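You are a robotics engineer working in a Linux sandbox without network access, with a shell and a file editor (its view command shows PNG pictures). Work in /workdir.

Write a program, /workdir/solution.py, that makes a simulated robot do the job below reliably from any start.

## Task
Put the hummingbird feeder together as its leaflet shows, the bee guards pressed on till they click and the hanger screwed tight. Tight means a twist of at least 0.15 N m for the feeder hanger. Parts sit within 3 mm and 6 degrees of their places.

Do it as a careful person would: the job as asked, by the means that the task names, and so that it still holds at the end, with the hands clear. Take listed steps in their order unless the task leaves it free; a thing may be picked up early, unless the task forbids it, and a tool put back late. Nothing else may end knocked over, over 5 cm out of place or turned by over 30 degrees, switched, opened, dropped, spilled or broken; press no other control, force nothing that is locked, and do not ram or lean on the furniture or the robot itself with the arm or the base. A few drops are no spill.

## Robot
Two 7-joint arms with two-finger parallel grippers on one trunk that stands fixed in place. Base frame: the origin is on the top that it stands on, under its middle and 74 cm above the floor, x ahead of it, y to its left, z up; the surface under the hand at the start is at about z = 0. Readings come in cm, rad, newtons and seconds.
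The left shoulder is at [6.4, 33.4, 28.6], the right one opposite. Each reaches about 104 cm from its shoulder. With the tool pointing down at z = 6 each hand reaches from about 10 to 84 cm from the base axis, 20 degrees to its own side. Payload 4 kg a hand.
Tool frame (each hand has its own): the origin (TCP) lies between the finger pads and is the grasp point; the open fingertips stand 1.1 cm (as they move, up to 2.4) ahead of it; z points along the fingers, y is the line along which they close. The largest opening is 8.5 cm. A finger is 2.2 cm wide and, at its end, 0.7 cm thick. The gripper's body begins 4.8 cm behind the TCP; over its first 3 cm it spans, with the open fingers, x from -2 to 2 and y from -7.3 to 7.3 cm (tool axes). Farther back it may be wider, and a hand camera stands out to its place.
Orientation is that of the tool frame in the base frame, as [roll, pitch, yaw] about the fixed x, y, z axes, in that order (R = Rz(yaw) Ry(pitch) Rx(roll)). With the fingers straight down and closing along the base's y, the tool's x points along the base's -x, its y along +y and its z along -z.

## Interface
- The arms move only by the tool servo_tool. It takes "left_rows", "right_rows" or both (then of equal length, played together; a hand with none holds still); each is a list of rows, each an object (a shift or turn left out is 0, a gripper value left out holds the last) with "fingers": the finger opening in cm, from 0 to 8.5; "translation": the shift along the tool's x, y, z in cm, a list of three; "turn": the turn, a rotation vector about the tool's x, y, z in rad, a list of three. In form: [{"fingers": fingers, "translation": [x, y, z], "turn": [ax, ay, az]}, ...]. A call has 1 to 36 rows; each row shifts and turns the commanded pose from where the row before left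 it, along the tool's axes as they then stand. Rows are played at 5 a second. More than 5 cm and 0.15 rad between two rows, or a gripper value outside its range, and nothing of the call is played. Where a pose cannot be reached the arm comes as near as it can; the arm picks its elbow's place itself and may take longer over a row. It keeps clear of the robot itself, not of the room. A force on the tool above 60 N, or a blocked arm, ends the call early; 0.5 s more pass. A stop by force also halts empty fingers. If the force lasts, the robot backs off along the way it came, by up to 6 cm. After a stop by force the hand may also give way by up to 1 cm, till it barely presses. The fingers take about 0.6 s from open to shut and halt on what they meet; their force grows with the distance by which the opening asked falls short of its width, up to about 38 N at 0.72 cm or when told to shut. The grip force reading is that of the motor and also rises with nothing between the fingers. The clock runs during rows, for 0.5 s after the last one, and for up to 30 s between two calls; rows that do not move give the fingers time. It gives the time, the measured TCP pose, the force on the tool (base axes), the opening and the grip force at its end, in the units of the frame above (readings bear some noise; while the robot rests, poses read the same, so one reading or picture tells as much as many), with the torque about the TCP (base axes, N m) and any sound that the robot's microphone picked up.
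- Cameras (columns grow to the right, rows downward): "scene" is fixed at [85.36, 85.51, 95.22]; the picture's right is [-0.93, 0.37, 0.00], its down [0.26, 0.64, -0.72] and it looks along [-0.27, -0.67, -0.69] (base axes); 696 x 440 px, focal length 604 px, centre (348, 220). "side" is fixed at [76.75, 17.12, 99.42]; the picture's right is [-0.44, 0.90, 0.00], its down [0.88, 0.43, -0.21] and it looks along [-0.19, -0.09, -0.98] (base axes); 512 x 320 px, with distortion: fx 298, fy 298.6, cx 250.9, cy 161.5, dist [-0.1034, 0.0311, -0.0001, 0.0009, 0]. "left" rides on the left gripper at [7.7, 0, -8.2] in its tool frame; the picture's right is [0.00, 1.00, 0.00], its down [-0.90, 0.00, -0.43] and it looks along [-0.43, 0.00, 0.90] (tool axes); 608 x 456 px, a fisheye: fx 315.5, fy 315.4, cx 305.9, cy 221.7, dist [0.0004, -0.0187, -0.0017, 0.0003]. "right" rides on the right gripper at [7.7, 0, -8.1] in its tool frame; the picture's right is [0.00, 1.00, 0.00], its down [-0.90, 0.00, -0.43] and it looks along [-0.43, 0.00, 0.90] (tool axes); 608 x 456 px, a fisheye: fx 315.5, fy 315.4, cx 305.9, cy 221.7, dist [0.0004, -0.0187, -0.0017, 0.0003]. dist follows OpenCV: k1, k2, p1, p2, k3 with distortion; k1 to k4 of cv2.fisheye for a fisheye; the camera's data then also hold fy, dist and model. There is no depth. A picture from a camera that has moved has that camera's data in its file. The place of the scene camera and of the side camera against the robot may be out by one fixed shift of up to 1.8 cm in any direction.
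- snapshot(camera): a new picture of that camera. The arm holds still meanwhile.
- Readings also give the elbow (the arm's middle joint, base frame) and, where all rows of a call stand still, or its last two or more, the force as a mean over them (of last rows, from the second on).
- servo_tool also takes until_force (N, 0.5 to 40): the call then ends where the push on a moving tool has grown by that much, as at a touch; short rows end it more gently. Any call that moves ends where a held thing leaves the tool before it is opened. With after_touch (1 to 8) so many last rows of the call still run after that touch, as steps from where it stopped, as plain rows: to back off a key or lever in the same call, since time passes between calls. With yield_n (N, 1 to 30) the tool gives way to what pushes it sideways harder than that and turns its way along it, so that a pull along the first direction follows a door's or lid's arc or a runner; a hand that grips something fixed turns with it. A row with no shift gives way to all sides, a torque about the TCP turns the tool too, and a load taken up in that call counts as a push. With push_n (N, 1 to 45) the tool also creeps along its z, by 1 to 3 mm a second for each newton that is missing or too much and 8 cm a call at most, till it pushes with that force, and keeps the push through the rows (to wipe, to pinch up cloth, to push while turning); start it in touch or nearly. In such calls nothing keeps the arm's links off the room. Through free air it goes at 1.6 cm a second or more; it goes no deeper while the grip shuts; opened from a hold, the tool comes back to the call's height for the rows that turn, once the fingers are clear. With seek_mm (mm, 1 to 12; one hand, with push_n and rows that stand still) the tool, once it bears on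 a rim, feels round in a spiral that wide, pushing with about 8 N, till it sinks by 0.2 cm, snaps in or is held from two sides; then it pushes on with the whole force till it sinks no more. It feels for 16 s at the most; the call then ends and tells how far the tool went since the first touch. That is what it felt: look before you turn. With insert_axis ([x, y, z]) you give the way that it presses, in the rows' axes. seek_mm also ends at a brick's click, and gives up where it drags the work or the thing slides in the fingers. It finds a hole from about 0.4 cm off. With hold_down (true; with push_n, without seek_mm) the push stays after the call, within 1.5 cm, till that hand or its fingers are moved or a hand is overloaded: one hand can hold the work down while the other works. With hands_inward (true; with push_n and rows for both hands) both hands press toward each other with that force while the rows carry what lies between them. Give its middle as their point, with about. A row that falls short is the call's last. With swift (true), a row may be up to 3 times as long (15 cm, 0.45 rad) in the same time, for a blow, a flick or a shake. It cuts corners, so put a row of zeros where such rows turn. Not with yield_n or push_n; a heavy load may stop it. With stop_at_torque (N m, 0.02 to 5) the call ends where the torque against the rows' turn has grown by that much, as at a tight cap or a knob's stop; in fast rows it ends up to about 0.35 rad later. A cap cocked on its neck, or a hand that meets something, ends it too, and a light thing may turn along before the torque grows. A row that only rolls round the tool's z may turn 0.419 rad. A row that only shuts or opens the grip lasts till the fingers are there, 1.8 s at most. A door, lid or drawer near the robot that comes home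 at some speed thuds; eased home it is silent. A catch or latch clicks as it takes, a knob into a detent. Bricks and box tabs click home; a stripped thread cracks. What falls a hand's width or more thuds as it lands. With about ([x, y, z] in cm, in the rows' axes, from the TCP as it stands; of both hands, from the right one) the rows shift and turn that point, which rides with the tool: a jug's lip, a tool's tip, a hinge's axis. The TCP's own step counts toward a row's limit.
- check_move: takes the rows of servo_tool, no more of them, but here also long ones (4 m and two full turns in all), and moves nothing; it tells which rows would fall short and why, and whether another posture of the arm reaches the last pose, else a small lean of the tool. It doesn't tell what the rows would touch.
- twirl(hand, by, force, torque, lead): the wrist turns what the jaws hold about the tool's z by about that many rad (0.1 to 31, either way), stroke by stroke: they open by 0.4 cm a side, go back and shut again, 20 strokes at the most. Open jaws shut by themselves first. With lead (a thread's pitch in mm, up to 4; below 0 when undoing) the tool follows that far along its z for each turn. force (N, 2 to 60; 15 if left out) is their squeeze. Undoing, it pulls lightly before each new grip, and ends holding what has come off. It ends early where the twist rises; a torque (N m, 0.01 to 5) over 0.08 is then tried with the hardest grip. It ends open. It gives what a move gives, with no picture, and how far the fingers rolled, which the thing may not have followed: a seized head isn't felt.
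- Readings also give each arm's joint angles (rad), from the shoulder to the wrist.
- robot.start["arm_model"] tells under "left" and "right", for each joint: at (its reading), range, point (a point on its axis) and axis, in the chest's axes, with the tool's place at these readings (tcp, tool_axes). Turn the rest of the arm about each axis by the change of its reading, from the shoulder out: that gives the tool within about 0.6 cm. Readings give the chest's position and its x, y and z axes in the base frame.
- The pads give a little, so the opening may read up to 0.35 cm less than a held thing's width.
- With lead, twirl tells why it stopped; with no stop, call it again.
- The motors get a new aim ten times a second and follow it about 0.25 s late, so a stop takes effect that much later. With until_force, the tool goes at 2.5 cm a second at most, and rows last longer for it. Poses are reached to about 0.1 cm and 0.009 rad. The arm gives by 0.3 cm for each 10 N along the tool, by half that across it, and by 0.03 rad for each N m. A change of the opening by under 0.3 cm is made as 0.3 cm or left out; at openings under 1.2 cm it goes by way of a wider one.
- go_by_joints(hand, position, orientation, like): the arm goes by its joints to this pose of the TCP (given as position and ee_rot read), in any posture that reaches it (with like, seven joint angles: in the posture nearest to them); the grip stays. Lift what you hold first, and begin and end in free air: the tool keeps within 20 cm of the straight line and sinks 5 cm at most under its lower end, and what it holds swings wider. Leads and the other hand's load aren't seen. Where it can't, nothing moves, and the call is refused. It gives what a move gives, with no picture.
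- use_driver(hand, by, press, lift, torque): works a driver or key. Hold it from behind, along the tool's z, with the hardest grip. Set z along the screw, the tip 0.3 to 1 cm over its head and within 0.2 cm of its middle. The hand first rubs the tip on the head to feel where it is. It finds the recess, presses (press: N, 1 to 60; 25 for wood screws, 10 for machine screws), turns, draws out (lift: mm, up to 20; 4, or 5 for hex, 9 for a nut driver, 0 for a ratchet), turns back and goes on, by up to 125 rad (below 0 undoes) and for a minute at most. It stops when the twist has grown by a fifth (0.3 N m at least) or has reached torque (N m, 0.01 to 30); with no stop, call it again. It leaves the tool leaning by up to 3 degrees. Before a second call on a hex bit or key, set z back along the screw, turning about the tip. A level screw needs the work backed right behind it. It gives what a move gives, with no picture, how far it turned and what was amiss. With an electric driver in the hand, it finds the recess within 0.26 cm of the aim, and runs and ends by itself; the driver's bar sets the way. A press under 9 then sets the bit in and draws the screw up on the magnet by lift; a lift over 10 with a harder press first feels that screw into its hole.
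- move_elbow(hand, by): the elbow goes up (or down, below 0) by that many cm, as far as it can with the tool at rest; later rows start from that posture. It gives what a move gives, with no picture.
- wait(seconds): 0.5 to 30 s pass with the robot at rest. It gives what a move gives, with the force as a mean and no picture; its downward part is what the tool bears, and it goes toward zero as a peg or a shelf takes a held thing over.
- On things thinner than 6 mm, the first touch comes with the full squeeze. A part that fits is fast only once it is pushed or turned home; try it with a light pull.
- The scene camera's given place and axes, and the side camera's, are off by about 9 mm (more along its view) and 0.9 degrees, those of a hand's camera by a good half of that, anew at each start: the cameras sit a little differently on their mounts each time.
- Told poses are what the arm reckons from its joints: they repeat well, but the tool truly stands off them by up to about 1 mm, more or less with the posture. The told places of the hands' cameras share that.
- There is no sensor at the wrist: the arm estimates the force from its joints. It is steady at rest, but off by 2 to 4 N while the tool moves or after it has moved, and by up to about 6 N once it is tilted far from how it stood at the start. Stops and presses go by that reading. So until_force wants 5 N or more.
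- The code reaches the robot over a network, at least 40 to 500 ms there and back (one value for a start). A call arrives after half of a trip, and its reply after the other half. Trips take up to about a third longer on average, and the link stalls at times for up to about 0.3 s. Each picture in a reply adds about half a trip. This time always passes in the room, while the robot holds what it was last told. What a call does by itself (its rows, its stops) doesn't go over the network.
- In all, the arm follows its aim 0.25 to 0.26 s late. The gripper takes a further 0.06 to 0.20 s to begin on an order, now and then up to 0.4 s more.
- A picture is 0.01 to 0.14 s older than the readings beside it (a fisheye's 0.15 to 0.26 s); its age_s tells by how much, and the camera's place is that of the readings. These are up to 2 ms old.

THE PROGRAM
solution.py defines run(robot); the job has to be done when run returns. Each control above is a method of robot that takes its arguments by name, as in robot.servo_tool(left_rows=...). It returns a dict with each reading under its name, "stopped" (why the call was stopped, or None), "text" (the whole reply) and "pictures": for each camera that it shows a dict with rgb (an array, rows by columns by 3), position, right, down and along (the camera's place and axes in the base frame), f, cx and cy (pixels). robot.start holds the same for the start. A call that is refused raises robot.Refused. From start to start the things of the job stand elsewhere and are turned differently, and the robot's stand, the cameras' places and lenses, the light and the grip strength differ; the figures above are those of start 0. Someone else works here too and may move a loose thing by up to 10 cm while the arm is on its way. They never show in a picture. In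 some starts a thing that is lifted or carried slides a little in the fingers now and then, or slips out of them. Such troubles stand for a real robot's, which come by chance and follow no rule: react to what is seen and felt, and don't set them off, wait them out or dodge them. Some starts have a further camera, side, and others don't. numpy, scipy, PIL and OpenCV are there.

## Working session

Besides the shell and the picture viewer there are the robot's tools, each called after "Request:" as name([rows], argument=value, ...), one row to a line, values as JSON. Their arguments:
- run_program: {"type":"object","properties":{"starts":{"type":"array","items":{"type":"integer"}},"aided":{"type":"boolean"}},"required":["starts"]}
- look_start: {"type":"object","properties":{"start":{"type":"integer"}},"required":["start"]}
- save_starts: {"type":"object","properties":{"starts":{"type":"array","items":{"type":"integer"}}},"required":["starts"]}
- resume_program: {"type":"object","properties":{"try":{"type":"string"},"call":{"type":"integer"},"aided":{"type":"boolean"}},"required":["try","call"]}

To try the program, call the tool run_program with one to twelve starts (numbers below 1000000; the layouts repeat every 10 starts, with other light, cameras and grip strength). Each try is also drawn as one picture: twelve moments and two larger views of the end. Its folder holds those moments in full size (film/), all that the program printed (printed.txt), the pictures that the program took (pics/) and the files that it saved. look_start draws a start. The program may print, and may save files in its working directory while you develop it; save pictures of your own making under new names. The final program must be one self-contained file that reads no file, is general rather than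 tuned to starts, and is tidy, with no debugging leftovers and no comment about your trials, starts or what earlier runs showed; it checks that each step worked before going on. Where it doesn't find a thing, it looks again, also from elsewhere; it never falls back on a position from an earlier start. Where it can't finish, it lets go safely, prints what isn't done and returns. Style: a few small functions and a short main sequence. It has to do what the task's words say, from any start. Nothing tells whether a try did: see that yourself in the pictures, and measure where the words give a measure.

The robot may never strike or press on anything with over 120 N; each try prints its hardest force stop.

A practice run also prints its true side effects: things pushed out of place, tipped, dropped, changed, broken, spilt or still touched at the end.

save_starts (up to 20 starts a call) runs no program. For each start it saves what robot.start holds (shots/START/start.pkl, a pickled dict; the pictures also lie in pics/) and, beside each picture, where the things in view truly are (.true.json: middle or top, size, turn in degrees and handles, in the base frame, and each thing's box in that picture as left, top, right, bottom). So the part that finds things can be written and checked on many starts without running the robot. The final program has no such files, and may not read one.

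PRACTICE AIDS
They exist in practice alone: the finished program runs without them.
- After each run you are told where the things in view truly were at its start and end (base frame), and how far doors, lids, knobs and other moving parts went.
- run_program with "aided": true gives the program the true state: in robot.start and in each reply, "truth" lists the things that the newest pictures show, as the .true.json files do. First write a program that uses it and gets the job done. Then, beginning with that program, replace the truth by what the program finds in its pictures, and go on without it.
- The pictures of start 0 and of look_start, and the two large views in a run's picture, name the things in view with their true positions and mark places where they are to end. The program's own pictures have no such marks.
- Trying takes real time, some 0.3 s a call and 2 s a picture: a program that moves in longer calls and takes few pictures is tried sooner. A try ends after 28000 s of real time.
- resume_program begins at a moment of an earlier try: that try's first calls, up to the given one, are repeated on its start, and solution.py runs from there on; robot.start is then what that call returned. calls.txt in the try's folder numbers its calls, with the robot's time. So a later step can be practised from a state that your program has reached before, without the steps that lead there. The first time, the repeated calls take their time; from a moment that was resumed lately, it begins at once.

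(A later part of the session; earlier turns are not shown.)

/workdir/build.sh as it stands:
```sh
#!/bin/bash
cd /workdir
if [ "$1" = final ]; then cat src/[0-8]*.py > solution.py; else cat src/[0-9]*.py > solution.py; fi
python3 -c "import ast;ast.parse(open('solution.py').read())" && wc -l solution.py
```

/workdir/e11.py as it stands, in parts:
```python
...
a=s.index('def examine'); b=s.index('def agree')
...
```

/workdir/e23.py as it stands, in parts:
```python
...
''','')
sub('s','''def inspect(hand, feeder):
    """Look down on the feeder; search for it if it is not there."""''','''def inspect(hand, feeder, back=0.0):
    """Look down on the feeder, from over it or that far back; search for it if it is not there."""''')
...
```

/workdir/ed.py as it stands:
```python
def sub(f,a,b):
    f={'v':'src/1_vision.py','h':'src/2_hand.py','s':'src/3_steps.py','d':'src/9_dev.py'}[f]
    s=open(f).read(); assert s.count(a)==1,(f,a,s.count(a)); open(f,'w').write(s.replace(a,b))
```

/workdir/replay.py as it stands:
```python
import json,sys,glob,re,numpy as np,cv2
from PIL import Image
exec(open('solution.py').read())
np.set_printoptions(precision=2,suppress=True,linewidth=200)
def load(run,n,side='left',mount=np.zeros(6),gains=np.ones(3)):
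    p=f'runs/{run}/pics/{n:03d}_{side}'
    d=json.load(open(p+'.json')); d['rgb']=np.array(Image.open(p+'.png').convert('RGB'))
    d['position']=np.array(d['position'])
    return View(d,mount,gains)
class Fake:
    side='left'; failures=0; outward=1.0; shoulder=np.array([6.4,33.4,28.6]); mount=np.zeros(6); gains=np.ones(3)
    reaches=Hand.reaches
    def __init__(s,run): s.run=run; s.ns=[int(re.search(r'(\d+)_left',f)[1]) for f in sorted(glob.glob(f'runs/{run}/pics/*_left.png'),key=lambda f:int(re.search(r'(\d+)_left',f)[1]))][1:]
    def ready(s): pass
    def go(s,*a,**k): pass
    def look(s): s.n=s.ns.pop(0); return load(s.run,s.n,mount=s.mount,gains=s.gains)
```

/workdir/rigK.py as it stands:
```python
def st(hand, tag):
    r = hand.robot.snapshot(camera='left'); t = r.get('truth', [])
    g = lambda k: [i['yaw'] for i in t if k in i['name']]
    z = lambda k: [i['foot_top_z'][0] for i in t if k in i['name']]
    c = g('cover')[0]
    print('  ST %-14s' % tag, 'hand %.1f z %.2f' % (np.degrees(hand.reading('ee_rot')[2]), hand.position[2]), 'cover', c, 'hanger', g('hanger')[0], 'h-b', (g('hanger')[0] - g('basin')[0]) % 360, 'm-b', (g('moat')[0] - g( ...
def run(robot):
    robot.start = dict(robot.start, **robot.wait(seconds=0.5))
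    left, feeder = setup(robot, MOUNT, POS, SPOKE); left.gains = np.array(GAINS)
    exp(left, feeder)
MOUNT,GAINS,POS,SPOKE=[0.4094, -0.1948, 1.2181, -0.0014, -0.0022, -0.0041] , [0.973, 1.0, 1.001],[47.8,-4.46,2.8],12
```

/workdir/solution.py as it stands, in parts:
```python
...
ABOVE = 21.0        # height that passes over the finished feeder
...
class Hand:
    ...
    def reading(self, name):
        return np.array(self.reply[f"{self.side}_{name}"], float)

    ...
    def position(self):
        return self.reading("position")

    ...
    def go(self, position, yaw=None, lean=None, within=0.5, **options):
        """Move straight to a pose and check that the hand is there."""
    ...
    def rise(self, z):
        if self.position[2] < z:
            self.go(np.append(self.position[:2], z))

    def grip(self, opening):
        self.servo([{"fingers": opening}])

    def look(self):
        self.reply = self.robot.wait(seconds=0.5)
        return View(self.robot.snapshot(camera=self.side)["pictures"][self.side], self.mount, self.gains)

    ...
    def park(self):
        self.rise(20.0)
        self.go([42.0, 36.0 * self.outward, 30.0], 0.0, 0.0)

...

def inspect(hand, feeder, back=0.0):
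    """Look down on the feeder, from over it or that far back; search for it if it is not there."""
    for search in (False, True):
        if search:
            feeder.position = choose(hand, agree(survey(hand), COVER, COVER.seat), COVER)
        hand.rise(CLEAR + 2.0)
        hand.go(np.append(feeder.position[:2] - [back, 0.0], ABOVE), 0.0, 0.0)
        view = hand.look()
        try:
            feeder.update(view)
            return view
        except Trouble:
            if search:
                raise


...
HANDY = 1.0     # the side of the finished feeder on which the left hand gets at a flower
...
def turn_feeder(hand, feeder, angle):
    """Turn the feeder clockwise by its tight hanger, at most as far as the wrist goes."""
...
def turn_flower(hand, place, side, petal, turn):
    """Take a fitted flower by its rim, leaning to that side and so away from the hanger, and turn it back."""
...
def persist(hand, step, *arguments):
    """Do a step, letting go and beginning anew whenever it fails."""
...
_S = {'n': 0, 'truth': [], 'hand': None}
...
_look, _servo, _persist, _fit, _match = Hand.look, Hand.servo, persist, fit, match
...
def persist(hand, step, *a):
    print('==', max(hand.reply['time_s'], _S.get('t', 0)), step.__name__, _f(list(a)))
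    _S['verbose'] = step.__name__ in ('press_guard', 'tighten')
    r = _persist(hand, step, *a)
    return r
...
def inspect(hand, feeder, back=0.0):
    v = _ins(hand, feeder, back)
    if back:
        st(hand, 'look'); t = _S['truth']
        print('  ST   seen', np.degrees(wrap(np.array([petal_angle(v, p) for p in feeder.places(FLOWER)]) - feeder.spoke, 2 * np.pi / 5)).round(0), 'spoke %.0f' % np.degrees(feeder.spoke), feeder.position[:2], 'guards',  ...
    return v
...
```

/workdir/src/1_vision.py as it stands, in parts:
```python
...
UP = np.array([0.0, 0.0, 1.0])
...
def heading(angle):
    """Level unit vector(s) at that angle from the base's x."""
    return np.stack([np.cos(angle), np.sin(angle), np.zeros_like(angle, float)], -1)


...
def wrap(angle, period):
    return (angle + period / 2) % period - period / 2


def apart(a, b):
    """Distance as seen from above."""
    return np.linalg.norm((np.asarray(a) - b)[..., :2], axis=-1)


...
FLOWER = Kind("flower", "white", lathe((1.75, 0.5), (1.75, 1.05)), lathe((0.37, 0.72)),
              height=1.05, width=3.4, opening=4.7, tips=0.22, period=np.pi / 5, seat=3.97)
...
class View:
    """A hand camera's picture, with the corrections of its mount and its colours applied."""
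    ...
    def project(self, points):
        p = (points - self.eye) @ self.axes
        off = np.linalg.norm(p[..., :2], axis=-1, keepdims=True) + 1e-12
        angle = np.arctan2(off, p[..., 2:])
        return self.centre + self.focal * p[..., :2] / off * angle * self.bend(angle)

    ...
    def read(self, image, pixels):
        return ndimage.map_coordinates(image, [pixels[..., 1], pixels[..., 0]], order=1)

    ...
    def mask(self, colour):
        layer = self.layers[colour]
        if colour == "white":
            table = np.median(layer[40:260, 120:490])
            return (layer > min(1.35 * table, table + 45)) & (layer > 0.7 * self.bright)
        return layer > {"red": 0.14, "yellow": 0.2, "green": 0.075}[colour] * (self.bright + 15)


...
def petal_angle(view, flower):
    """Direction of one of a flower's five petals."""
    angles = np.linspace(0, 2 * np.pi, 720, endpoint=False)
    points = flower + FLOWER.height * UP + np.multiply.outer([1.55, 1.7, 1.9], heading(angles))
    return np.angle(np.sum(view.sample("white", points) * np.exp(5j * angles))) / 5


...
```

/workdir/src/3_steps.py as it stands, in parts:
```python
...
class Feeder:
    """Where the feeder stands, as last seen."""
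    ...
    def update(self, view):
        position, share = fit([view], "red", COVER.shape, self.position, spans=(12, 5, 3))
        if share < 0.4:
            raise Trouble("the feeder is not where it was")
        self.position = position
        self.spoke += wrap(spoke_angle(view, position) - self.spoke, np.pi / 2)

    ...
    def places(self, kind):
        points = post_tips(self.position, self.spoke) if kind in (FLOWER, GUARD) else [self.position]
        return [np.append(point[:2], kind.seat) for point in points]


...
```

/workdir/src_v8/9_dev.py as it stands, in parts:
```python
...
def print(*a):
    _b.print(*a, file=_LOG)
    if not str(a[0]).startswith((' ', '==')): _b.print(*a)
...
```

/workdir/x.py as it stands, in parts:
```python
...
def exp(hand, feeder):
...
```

```bash
cd /workdir; grep -E "ST|^R" runs/054*/log.txt | sed 's/hand.*cover/cover/; s/F \[.*//' | cut -c1-150
```

```text
R True
  ST look           cover 18.0 hanger 22.0 h-b 350.0 m-b 304.0 fl [2, -2, 0, 2] [0.0, 2.8, 5.2, 5.6] 
  ST   seen [ 1. -2.  3.  2.] spoke -72 [47.97 -4.54] guards [4.7, 4.7, 4.7, 4.7] tilts [0, 0, 0, 0, 0, 0, 0, 0]
R True
  ST look           cover 18.0 hanger 22.0 h-b 350.0 m-b 304.0 fl [2, -2, 0, 2] [0.0, 2.8, 5.2, 5.6] 
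  ST   seen [-20. -16. -16. -17.] spoke 18 [47.97 -4.54] guards [4.7, 4.7, 4.7, 4.7] tilts [0, 0, 0, 0, 0, 0, 0, 0]
  ST look           cover 18.0 hanger 22.0 h-b 350.0 m-b 304.0 fl [1, 19, 0, 2] [0.0, 2.8, 5.2, 5.6] 
  ST   seen [  1. -15. -16. -17.] spoke 18 [47.98 -4.6 ] guards [4.7, 4.7, 4.7, 4.7] tilts [0, 0, 0, 0, 0, 0, 0, 0]
  ST look           cover -78.0 hanger -73.0 h-b 350.0 m-b 303.0 fl [2, 20, 1, 3] [0.0, 2.8, 5.2, 5.6] 
  ST   seen [  3. -15. -15. -17.] spoke -78 [48.16 -4.47] guards [4.7, 4.7, 4.7, 4.7] tilts [0, 0, 0, 0, 0, 0, 0, 0]
  ST look           cover -78.0 hanger -74.0 h-b 350.0 m-b 304.0 fl [2, 19, 0, 19] [0.0, 2.8, 5.2, 5.6] 
  ST   seen [ -0.   1. -16. -17.] spoke -78 [48.17 -4.48] guards [4.7, 4.7, 4.7, 4.7] tilts [0, 0, 0, 0, 0, 0, 0, 0]
  ST look           cover -166.0 hanger -162.0 h-b 350.0 m-b 304.0 fl [2, 19, 0, 19] [0.0, 2.8, 5.2, 5.6] 
  ST   seen [  1.  -0. -16. -18.] spoke -166 [48.18 -4.53] guards [4.7, 4.7, 4.7, 4.7] tilts [0, 0, 0, 0, 0, 0, 0, 0]
  ST look           cover -166.0 hanger -162.0 h-b 350.0 m-b 303.0 fl [18, 19, 0, 18] [0.0, 2.8, 5.2, 5.6] 
  ST   seen [  2.   0.   1. -17.] spoke -166 [48.19 -4.53] guards [4.7, 4.7, 4.7, 4.7] tilts [0, 0, 0, 0, 0, 0, 0, 0]
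  ST look           cover 102.0 hanger 107.0 h-b 350.0 m-b 303.0 fl [19, 20, 1, 20] [0.0, 2.8, 5.2, 5.6] 
  ST   seen [  2.   1.  -1. -17.] spoke -258 [48.16 -4.57] guards [4.7, 4.7, 4.7, 4.7] tilts [0, 0, 0, 0, 0, 0, 0, 0]
  ST look           cover 102.0 hanger 107.0 h-b 350.0 m-b 303.0 fl [19, 20, 19, 19] [0.0, 2.8, 5.2, 5.6] 
  ST   seen [2. 1. 4. 1.] spoke -258 [48.17 -4.56] guards [4.7, 4.7, 4.7, 4.7] tilts [0, 0, 0, 0, 0, 0, 0, 0]
R True
  ST look           cover 102.0 hanger 107.0 h-b 350.0 m-b 303.0 fl [19, 20, 19, 19] [0.0, 2.8, 5.2, 5.6] 
  ST   seen [19. 20. 19. 22.] spoke -348 [48.17 -4.56] guards [4.7, 4.7, 4.7, 4.7] tilts [0, 0, 0, 0, 0, 0, 0, 0]
  ST look           cover 102.0 hanger 107.0 h-b 350.0 m-b 303.0 fl [19, 20, 0, 19] [0.0, 2.8, 5.2, 5.6] 
  ST   seen [ 0. 20. 19. 23.] spoke -348 [48.2  -4.53] guards [4.7, 4.7, 4.7, 4.7] tilts [0, 0, 0, 0, 0, 0, 0, 0]
  ST look           cover 12.0 hanger 16.0 h-b 350.0 m-b 304.0 fl [19, 20, 0, 20] [0.0, 2.8, 5.2, 5.6] 
  ST   seen [-0. 21. 20. 19.] spoke -439 [48.24 -4.41] guards [4.7, 4.7, 4.7, 4.7] tilts [0, 0, 0, 0, 0, 0, 0, 0]
  ST look           cover 11.0 hanger 16.0 h-b 350.0 m-b 303.0 fl [19, 1, 1, 21] [0.0, 2.8, 5.2, 5.6] 
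  ST   seen [-5.  1. 20. 18.] spoke -438 [48.27 -4.37] guards [4.7, 4.7, 4.7, 4.7] tilts [0, 0, 0, 0, 0, 0, 0, 0]
  ST look           cover -80.0 hanger -75.0 h-b 350.0 m-b 303.0 fl [21, 2, 3, 19] [0.0, 2.8, 5.2, 5.6] 
  ST   seen [ 2. -2. 19. 21.] spoke -530 [48.25 -4.28] guards [4.7, 4.7, 4.7, 4.7] tilts [0, 0, 0, 0, 0, 0, 0, 0]
  ST look           cover -80.0 hanger -75.0 h-b 350.0 m-b 303.0 fl [20, 1, 2, 0] [0.0, 2.8, 5.2, 5.6] 
  ST   seen [ 2. -0.  0. 20.] spoke -530 [48.3  -4.25] guards [4.7, 4.7, 4.7, 4.7] tilts [0, 0, 0, 0, 0, 0, 0, 0]
  ST look           cover -167.0 hanger -162.0 h-b 350.0 m-b 303.0 fl [21, 2, 3, 0] [0.0, 2.8, 5.2, 5.6] 
  ST   seen [ 3.  1.  2. 21.] spoke -616 [48.18 -4.32] guards [4.7, 4.7, 4.7, 4.7] tilts [0, 0, 0, 0, 0, 0, 0, 0]
  ST look           cover -167.0 hanger -162.0 h-b 350.0 m-b 303.0 fl [0, 2, 3, 0] [0.0, 2.8, 5.2, 5.6] 
  ST   seen [ 3. -0.  2. -1.] spoke -616 [48.19 -4.34] guards [4.7, 4.7, 4.7, 4.7] tilts [0, 0, 0, 0, 0, 0, 0, 0]
R True
```

```bash
cd /workdir; python3 - <<'EOF'
import re,numpy as np
L=open('runs/054_start118/log.txt').read().split('R True',1)[1]
F=[(float(m[1]),[float(x) for x in m[2].split()],[float(x) for x in m[3].split()],float(m[4])) for m in re.finditer(r'> ([\d.]+) l \[([^\]]*)\] F \[([^\]]*)\] T \[[^\]]*\] w ([\d.]+)',L)]
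low=[f for f in F if f[1][2]<7.5]
print('max |F| anywhere',max(np.linalg.norm(f[2]) for f in F),' at the flowers',max(np.linalg.norm(f[2]) for f in low))
print('widths at the flowers',sorted({f[3] for f in low}))
print('stops',L.count('stopped'))
EOF
sed -n '/^# -* the steps/,$p' src/3_steps.py | sed -n '1,8p;62,200p'
```

```text
max |F| anywhere 3.7067505985701277  at the flowers 3.7067505985701277
widths at the flowers [3.4, 3.44, 4.67, 4.71, 4.77]
stops 0
# ------------------------------------------------------------------ the steps

HANDY = 1.0     # the side of the finished feeder on which the left hand gets at a flower


def put_cover(hand, feeder):
    if feeder.position is None:
        views = survey(hand)
    hand.nudge(-told)
    if not hand.clicked:
        raise Trouble("a bee guard did not click")


def twist(hand, feeder, angle, step):
    """Bear down on the held hanger and turn it on; tell how far the feeder went along."""
    push, spoke = bear_down(hand, 1.2), feeder.spoke
    hand.nudge(push)
    hand.roll(angle, step)
    if hand.reply["stopped"]:
        raise Trouble(f"turning the hanger was stopped: {hand.reply['stopped']}")
    hand.nudge(-push)
    feeder.update(hand.look())
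    return spoke - feeder.spoke


def is_tight(hand, feeder):
    """The torque reading wanders, but only a tight hanger drags the pressed feeder round, evenly and each time."""
    return all(0.1 < twist(hand, feeder, 0.25, 0.05) < 0.35 for _ in range(2))


def grip_ring(hand, feeder):
    hanger, ring = measure(inspect(hand, feeder), HANGER, feeder.places(HANGER)[0])
    yaw = wrap(ring - 0.4, np.pi) + 0.4
    goal = grip_pose(HANGER, hanger, yaw, 0.0)
    hand.go(goal + 4.0 * UP, yaw, fingers=HANGER.opening)
    hand.go(goal, within=0.15, until_force=10)
    hand.grip(0.0)
    if abs(hand.reading("width") - HANGER.width) > 0.25:
        raise Trouble("the hanger's ring is not in the fingers")


def turn_ring(hand, feeder):
    """Turn the held hanger a little at a time, as far as the wrist goes; tell whether it came tight."""
    for _ in range(12):
        drag = twist(hand, feeder, min(hand.yaw + 1.6, 0.65), 0.15)
        if hand.yaw > -1.2 and drag > 0.1 and is_tight(hand, feeder):
            return True
        if hand.yaw <= -1.2:
            break
    return False


def tighten(hand, feeder):
    """Screw the hanger down by half turns, pressing the feeder on the table so that it stays."""
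    for _ in range(12):
        grip_ring(hand, feeder)
        tight = turn_ring(hand, feeder)
        hand.grip(HANGER.opening)
        hand.rise(hand.position[2] + 5.0)
        if tight:
            return
    raise Trouble("the hanger does not come tight")


def turn_feeder(hand, feeder, angle):
    """Turn the feeder clockwise by its tight hanger, at most as far as the wrist goes."""
    grip_ring(hand, feeder)
    start = hand.yaw
    hand.roll(min(angle, start + 1.6), 0.1)
    feeder.spoke += hand.yaw - start
    hand.grip(HANGER.opening)


def turn_flower(hand, place, side, petal, turn):
    """Take a fitted flower by its rim, leaning to that side and so away from the hanger, and turn it back."""
    yaw, lean = side + wrap(petal + np.pi / 2 - side, FLOWER.period), 0.3
    hand.go(np.append(place[:2], ABOVE), yaw, lean, fingers=FLOWER.opening)
    approach(hand, FLOWER, place, yaw, lean)
    close_on(hand, FLOWER, place, petal)
    hand.load = None
    hand.slide(grip_pose(FLOWER, place, yaw - turn, lean), yaw - turn)
    hand.grip(FLOWER.opening)
    way_out(hand)


def line_up_flowers(hand, feeder):
    """Flowers can spin while the hanger goes on; set each with a petal along the spoke again, as on the leaflet."""
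    for _ in range(16):
        view, places = inspect(hand, feeder, back=7.7), feeder.places(FLOWER)
        petals = np.array([petal_angle(view, place) for place in places])
        turns = wrap(petals - feeder.spoke, 2 * np.pi / 5)
        if max(abs(turns)) < 0.08:
            return
        rounds = (post_angles(feeder.spoke) - HANDY + 0.3) % (2 * np.pi) - 0.3
        index = np.argmin(np.where(abs(turns) < 0.08, np.inf, rounds))
        if rounds[index] > 0.3:
            turn_feeder(hand, feeder, rounds[index])
        else:
            turn_flower(hand, places[index], HANDY + rounds[index], petals[index], turns[index])
        hand.rise(ABOVE)
    raise Trouble("a flower does not stay in line")


def persist(hand, step, *arguments):
    """Do a step, letting go and beginning anew whenever it fails."""
    for hand.failures in range(16):
        try:
            step(hand, *arguments)
            return True
        except (Trouble, hand.robot.Refused) as trouble:
            print(f"{step.__name__}: {trouble}")
            hand.let_go()
    return False


def run(robot):
    left, right, feeder = Hand(robot, "left"), Hand(robot, "right"), Feeder()
    steps = [
        ("left arm ready", left, Hand.ready),
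        ("right camera calibrated", right, calibrate, 0.0),
        ("cover on the basin", right, put_cover, feeder),
        ("right arm out of the way", right, Hand.park),
        ("left camera calibrated", left, calibrate, COVER.seat),
        ("flowers on the posts", left, put_all, right, feeder, FLOWER),
        ("bee guards on the posts", left, put_all, right, feeder, GUARD),
        *[(f"bee guard {index + 1} pressed home", left, press_guard, feeder, index) for index in range(4)],
        ("ant moat on the stud", left, put_all, right, feeder, MOAT),
        ("hanger on the stud", left, put_all, right, feeder, HANGER),
        ("hanger screwed tight", left, tighten, feeder),
        ("flowers in line", left, line_up_flowers, feeder),
        ("left arm out of the way", left, Hand.park),
    ]
    for number, (_, *step) in enumerate(steps):
        if not persist(*step):
            print("Not done:", "; ".join(name for name, *_ in steps[number:]))
            return
    print("The feeder is put together.")
```

```bash
cd /workdir; ./build.sh final >/dev/null; cat > t86.py <<'EOF'
exec(open('replay.py').read())
import pickle
def views(run):
    for f in sorted(glob.glob(f'runs/{run}/view*.pkl')):
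        d=pickle.load(open(f,'rb')); p=dict(d['pic']); p['rgb']=cv2.imdecode(p['rgb'],1)
        yield f,d,View(p,d['mount'],d['gains'])
A=np.linspace(0,2*np.pi,720,endpoint=False)
def ph(img,v,c,radii=(1.55,1.7,1.9)):
    pts=c+FLOWER.height*UP+np.multiply.outer(radii,heading(A))
    return np.angle(np.sum(v.read(img,v.project(pts))*np.exp(5j*A)))/5
for run in sys.argv[1:]:
  E=[]
  for f,d,v in views(run):
    if d['side']!='left' or abs(d['tcp'][2]-21)>0.3: continue
    cov=[t for t in d['truth'] if 'cover' in t['name']]
    if not cov: continue
    cov=cov[0]; back=apart(d['tcp'],np.array(cov['centre']))>5
    if not back and any('hanger' in t['name'] and t['centre'][2]>8 for t in d['truth']): continue
    fe=Feeder(); fe.position=np.array([*cov['centre'][:2],2.8]); fe.spoke=np.radians(cov['yaw']-90)
    try: fe.update(v)
    except Trouble: continue
    for p in fe.places(FLOWER):
        t=[t for t in d['truth'] if 'flower' in t['name'] and apart(np.array(t['centre']),p)<1]
        if not t: continue
        tr=np.radians(t[0]['yaw']-cov['yaw'])
        ms=[ph(v.layers['white'],v,p),ph(~v.mask('red')*1.0,v,p),ph(-v.layers['red'],v,p),ph(-v.layers['red']/(v.bright+15),v,p),ph(~v.mask('red')*1.0,v,p,(1.45,1.6,1.75,1.9,2.05))]
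        E.append(np.degrees(wrap(np.array(ms)-fe.spoke-tr,2*np.pi/5)))
  E=np.array(E); print(run,len(E),'mean',E.mean(0).round(1),'sd',E.std(0).round(1),'max',abs(E).max(0).round(1))
EOF
python3 t86.py 054_start118 047_start100; ls runs/*/view001.pkl | cut -d/ -f2 | tr '\n' ' '
```

```text
054_start118 68 mean [ 0.   0.  -0.1 -0.1 -0. ] sd [1.3 1.  1.5 1.2 1. ] max [5.5 4.2 6.5 5.  3.8]
047_start100 40 mean [0.3 0.2 0.1 0.1 0.1] sd [0.6 0.5 0.6 0.5 0.8] max [1.6 1.2 1.6 1.6 2.8]
013_start5 015_start11 015_start14 016_start10 016_start11 016_start12 016_start13 016_start14 016_start16 018_start10 018_start15 018_start17 018_start18 018_start19 018_start21 018_start22 018_start23 019_start10 020_start19 020_start22 020_start24 020_start25 020_start26 020_start27 020_start28 020_start29 021_start24 021_start30 021_start31 021_start32 021_start33 021_start34 021_start35 021_start36 021_start37 021_start38 021_start39 021_start40 022_start40 023_start40 024_start40 025_start40 026_start40 027_start40 029_start40 030_start40 031_start40 032_start40 033_start40 034_start40 035_start41 035_start42 035_start43 035_start44 035_start45 035_start46 035_start47 035_start48 035_start49 035_start50 035_start51 035_start52 036_start44 037_start44 038_start53 038_start54 038_start55 038_start56 038_start57 038_start58 038_start59 038_start60 038_start61 038_start62 038_start63 038_start64 039_start63 043_start777771 044_start612499 045_start612499 047_start100 048_start100 049_start109 054_start118 
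```

```bash
cd /workdir; cat > t87.py <<'EOF'
src=open('t86.py').read().split('for run in sys.argv')[0]; exec(src)
rows=[]
for f,d,v in views('054_start118'):
    if abs(d['tcp'][2]-21)>0.3: continue
    cov=[t for t in d['truth'] if 'cover' in t['name']][0]
    if apart(d['tcp'],np.array(cov['centre']))<5: continue
    fe=Feeder(); fe.position=np.array([*cov['centre'][:2],2.8]); fe.spoke=np.radians(cov['yaw']-90); fe.update(v)
    for p in fe.places(FLOWER):
        t=[t for t in d['truth'] if 'flower' in t['name'] and apart(np.array(t['centre']),p)<1][0]
        e=np.degrees(wrap(petal_angle(v,p)-fe.spoke-np.radians(t['yaw']-cov['yaw']),2*np.pi/5))
        rows.append((abs(e),e,np.degrees(np.arctan2(*(p-fe.position)[1::-1])),np.degrees(wrap(fe.spoke-np.radians(cov['yaw']),np.pi/2)),f,v,p))
rows.sort(key=lambda r:-r[0])
ims=[]
for r in rows[:6]:
    print(np.round(r[1:4],1),r[4][-11:])
    g=np.linspace(2.8,-2.8,200); P=r[6]+np.stack(np.meshgrid(g,g,[1.05],indexing='ij'),-1)[:,:,0]
    px=r[5].project(P).astype(np.float32)
    im=cv2.remap(r[5].picture['rgb'],px[...,0],px[...,1],cv2.INTER_CUBIC).copy(); cv2.circle(im,(100,100),int(1.9/2.8*100),(0,255,255),1)
    m=cv2.remap((~r[5].mask('red')*255).astype(np.uint8),px[...,0],px[...,1],cv2.INTER_LINEAR)
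    ims.append(np.vstack([im,np.dstack([m]*3)]))
Image.fromarray(np.hstack(ims)).save('v/a.png')
EOF
python3 t87.py
```

```text
[ -5.5 -33.5   0.5] view024.pkl
[  4. -33.   0.] view021.pkl
[ -3.6 -34.8   0.2] view026.pkl
[  2.9 -33.    0. ] view019.pkl
[  2.8 -33.    0. ] view020.pkl
[  2.3 -31.5   0.5] view029.pkl
```

View /workdir/v/a.png

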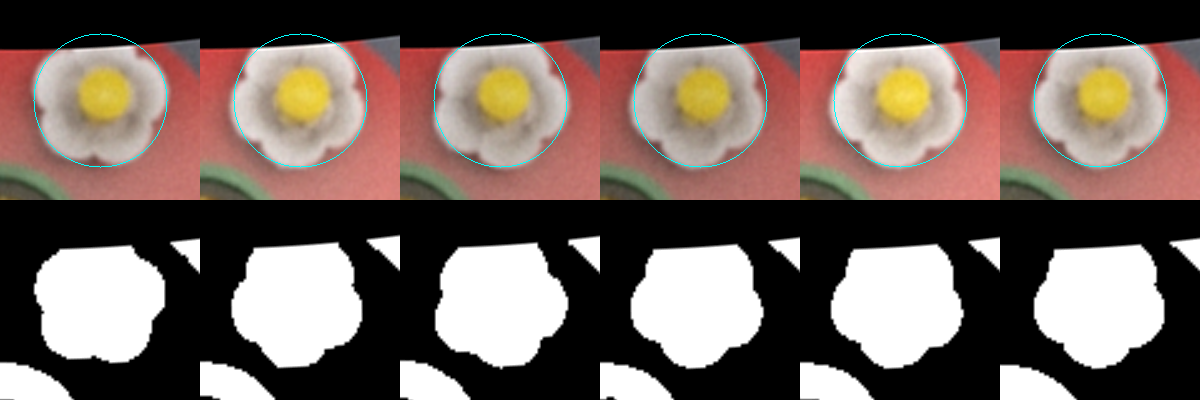

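```bash
cd /workdir; cat > e25.py <<'EOF'
exec(open('ed.py').read())
sub('s','''def inspect(hand, feeder, back=0.0):
    """Look down on the feeder, from over it or that far back; search for it if it is not there."""''','''def inspect(hand, feeder):
    """Look down on the feeder; search for it if it is not there."""''')
sub('s','''feeder.position[:2] - [back, 0.0], ABOVE)''','''feeder.position[:2], ABOVE)''')
sub('s','''def line_up_flowers(hand, feeder):''','''def petal_angles(hand, feeder):
    """Look at the fitted flowers from straight over the hanger, where it hides none of them."""
    inspect(hand, feeder)
    hand.go(hand.position - [6.4, 0.0, 0.0], 0.0, -0.15)
    view = hand.look()
    feeder.update(view)
    return np.array([petal_angle(view, place) for place in feeder.places(FLOWER)])


def line_up_flowers(hand, feeder):''')
sub('s','''        view, places = inspect(hand, feeder, back=7.7), feeder.places(FLOWER)
        petals = np.array([petal_angle(view, place) for place in places])
''','''        petals = petal_angles(hand, feeder)
''')
sub('s','''turn_flower(hand, places[index], HANDY''','''turn_flower(hand, feeder.places(FLOWER)[index], HANDY''')
sub('s','''    """Flowers can spin while the hanger goes on; set each with a petal along the spoke again, as on the leaflet."""''','''    """Turn back any flower that has spun on its post, so that all point along one spoke as on the leaflet."""''')
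EOF
python3 e25.py; cat > x.py <<'EOF'
_pa = petal_angles
def petal_angles(hand, feeder):
    r = _pa(hand, feeder); t = _S['truth']; c = [i['yaw'] for i in t if 'cover' in i['name']][0]
    tr = [min((i for i in t if 'flower' in i['name']), key=lambda i: apart(np.array(i['centre']), p))['yaw'] for p in feeder.places(FLOWER)]
    print('  ST v%d seen' % _S['n'], np.degrees(wrap(r - feeder.spoke, 2 * np.pi / 5)).round(0), 'true', wrap(np.array(tr) - 90 - np.degrees(feeder.spoke), 72).round(0), 'spoke %.0f' % np.degrees(feeder.spoke), 'guards', [i['foot_top_z'][0] for i in t if 'guard' in i['name']])
    return r
def exp(hand, feeder):
    hand.yaw = hand.reading('ee_rot')[2]
    hand.grip(3.6); hand.rise(21.0)
    print('R', persist(hand, tighten, feeder))
    for a in (0.3, 0.3, 0.3, 0.3, 0.4):
        petal_angles(hand, feeder); turn_feeder(hand, feeder, a); hand.rise(ABOVE)
    feeder.spoke += np.pi / 2
    print('R', _persist(hand, line_up_flowers, feeder))
    hand.park()
EOF
./build.sh; cat rig.py rigK.py x.py >> solution.py
```

```text
1183 solution.py
```

Request:
resume_program(try="050_start118", call=820, aided=true)

```text
start 118: the program ran to its end; ended at 1461 s after 235 calls; force stops 0; side effects: none; picture: runs/055_start118/film.png
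truly, at the start (base frame, cm): nectar basin middle [47.8, -5.4, 3.4], turned 122.0 degrees; feeder cover middle [44.8, -29.9, 1.5], turned 106.0 degrees; feeder flower middle [55.8, 10.5, 0.5], turned 89.0 degrees; feeder flower middle [54.4, 17.9, 0.5], turned 115.0 degrees; feeder flower middle [47.8, 10.9, 0.5], turned 123.0 degrees; feeder flower middle [46.9, 19.5, 0.5], turned 132.0 degrees; ant moat middle [63.3, 16.2, 0.9], turned 66.0 degrees; bee guard middle [42.3, 13.1, 0.8], turned 115.0 degrees; bee guard middle [33.3, 14.3, 0.8], turned 64.0 degrees; bee guard middle [34.0, -1.1, 0.8], turned 97.0 degrees; bee guard middle [31.3, 20.0, 0.8], turned 66.0 degrees; feeder hanger middle [41.4, 26.8, 5.3], turned 123.0 degrees; feeder leaflet middle [19.6, -6.2, 13.3], turned 93.0 degrees
truly, at the end (base frame, cm): nectar basin middle [48.2, -4.6, 3.4], turned 22.0 degrees; feeder cover middle [48.2, -4.5, 4.3], turned 12.0 degrees; feeder flower middle [45.4, -8.9, 4.5], turned 31.0 degrees; feeder flower middle [51.1, -0.2, 4.5], turned 30.0 degrees; feeder flower middle [52.5, -7.4, 4.5], turned 31.0 degrees; feeder flower middle [43.8, -1.7, 4.5], turned 30.0 degrees; ant moat middle [48.2, -4.5, 6.0], turned -27.0 degrees; bee guard middle [52.6, -7.4, 5.5], turned 19.0 degrees; bee guard middle [51.1, -0.2, 5.5], turned -31.0 degrees; bee guard middle [43.9, -1.7, 5.5], turned 1.0 degrees; bee guard middle [45.4, -8.9, 5.5], turned -31.0 degrees; feeder hanger middle [48.2, -4.6, 10.9], turned 12.0 degrees; pulp cup middle [32.0, -56.2, 3.5], turned 90.0 degrees; juice cup middle [34.5, -66.8, 3.5], turned 90.0 degrees; juicer auger middle [15.5, -55.8, 3.5], turned 90.0 degrees; feeder leaflet middle [19.6, -6.2, 13.3], turned 93.0 degrees
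R True
R True
```

```bash
cd /workdir; grep -E "ST|^R" runs/055*/log.txt | cut -c1-150; ./build.sh final; awk 'length>120' solution.py
```

```text
R True
  ST v9 seen [ 7. -2.  8. -1.] true [ 7. -2.  7. -1.] spoke -68 guards [4.7, 4.7, 4.7, 4.7]
  ST v12 seen [ 7. -1.  7. -1.] true [ 8. -1.  6. -1.] spoke -87 guards [4.7, 4.7, 4.7, 4.7]
  ST v15 seen [ 8.  0.  8. -1.] true [ 8.  0.  7. -1.] spoke -105 guards [4.7, 4.7, 4.7, 4.7]
  ST v18 seen [10. -3.  7.  2.] true [ 9. -3.  7.  2.] spoke -119 guards [4.7, 4.7, 4.7, 4.7]
  ST v21 seen [ 9. -3.  7.  2.] true [ 9. -3.  7.  2.] spoke -135 guards [4.7, 4.7, 4.7, 4.7]
  ST v24 seen [-21. -11. -16. -10.] true [-21. -11. -16.  -9.] spoke -67 guards [4.7, 4.7, 4.7, 4.7]
  ST v26 seen [-21.  -1. -16.  -8.] true [-21.   0. -17.  -9.] spoke -67 guards [4.7, 4.7, 4.7, 4.7]
  ST v29 seen [-22.   1. -15.  -8.] true [-22.   0. -16.  -8.] spoke -168 guards [4.7, 4.7, 4.7, 4.7]
  ST v31 seen [-22.   2.   0.  -8.] true [-22.   0.  -0.  -8.] spoke -168 guards [4.7, 4.7, 4.7, 4.7]
  ST v34 seen [-22.  -1.   1. -10.] true [-22.   0.   1. -10.] spoke -259 guards [4.7, 4.7, 4.7, 4.7]
  ST v36 seen [-22.  -2.   1.   2.] true [-22.   1.   1.   1.] spoke -260 guards [4.7, 4.7, 4.7, 4.7]
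  ST v39 seen [-22.   0.   1.   1.] true [-22.   0.   1.   1.] spoke -348 guards [4.7, 4.7, 4.7, 4.7]
  ST v41 seen [-0.  0.  1.  1.] true [0. 0. 1. 1.] spoke -348 guards [4.7, 4.7, 4.7, 4.7]
R True
1086 solution.py
```

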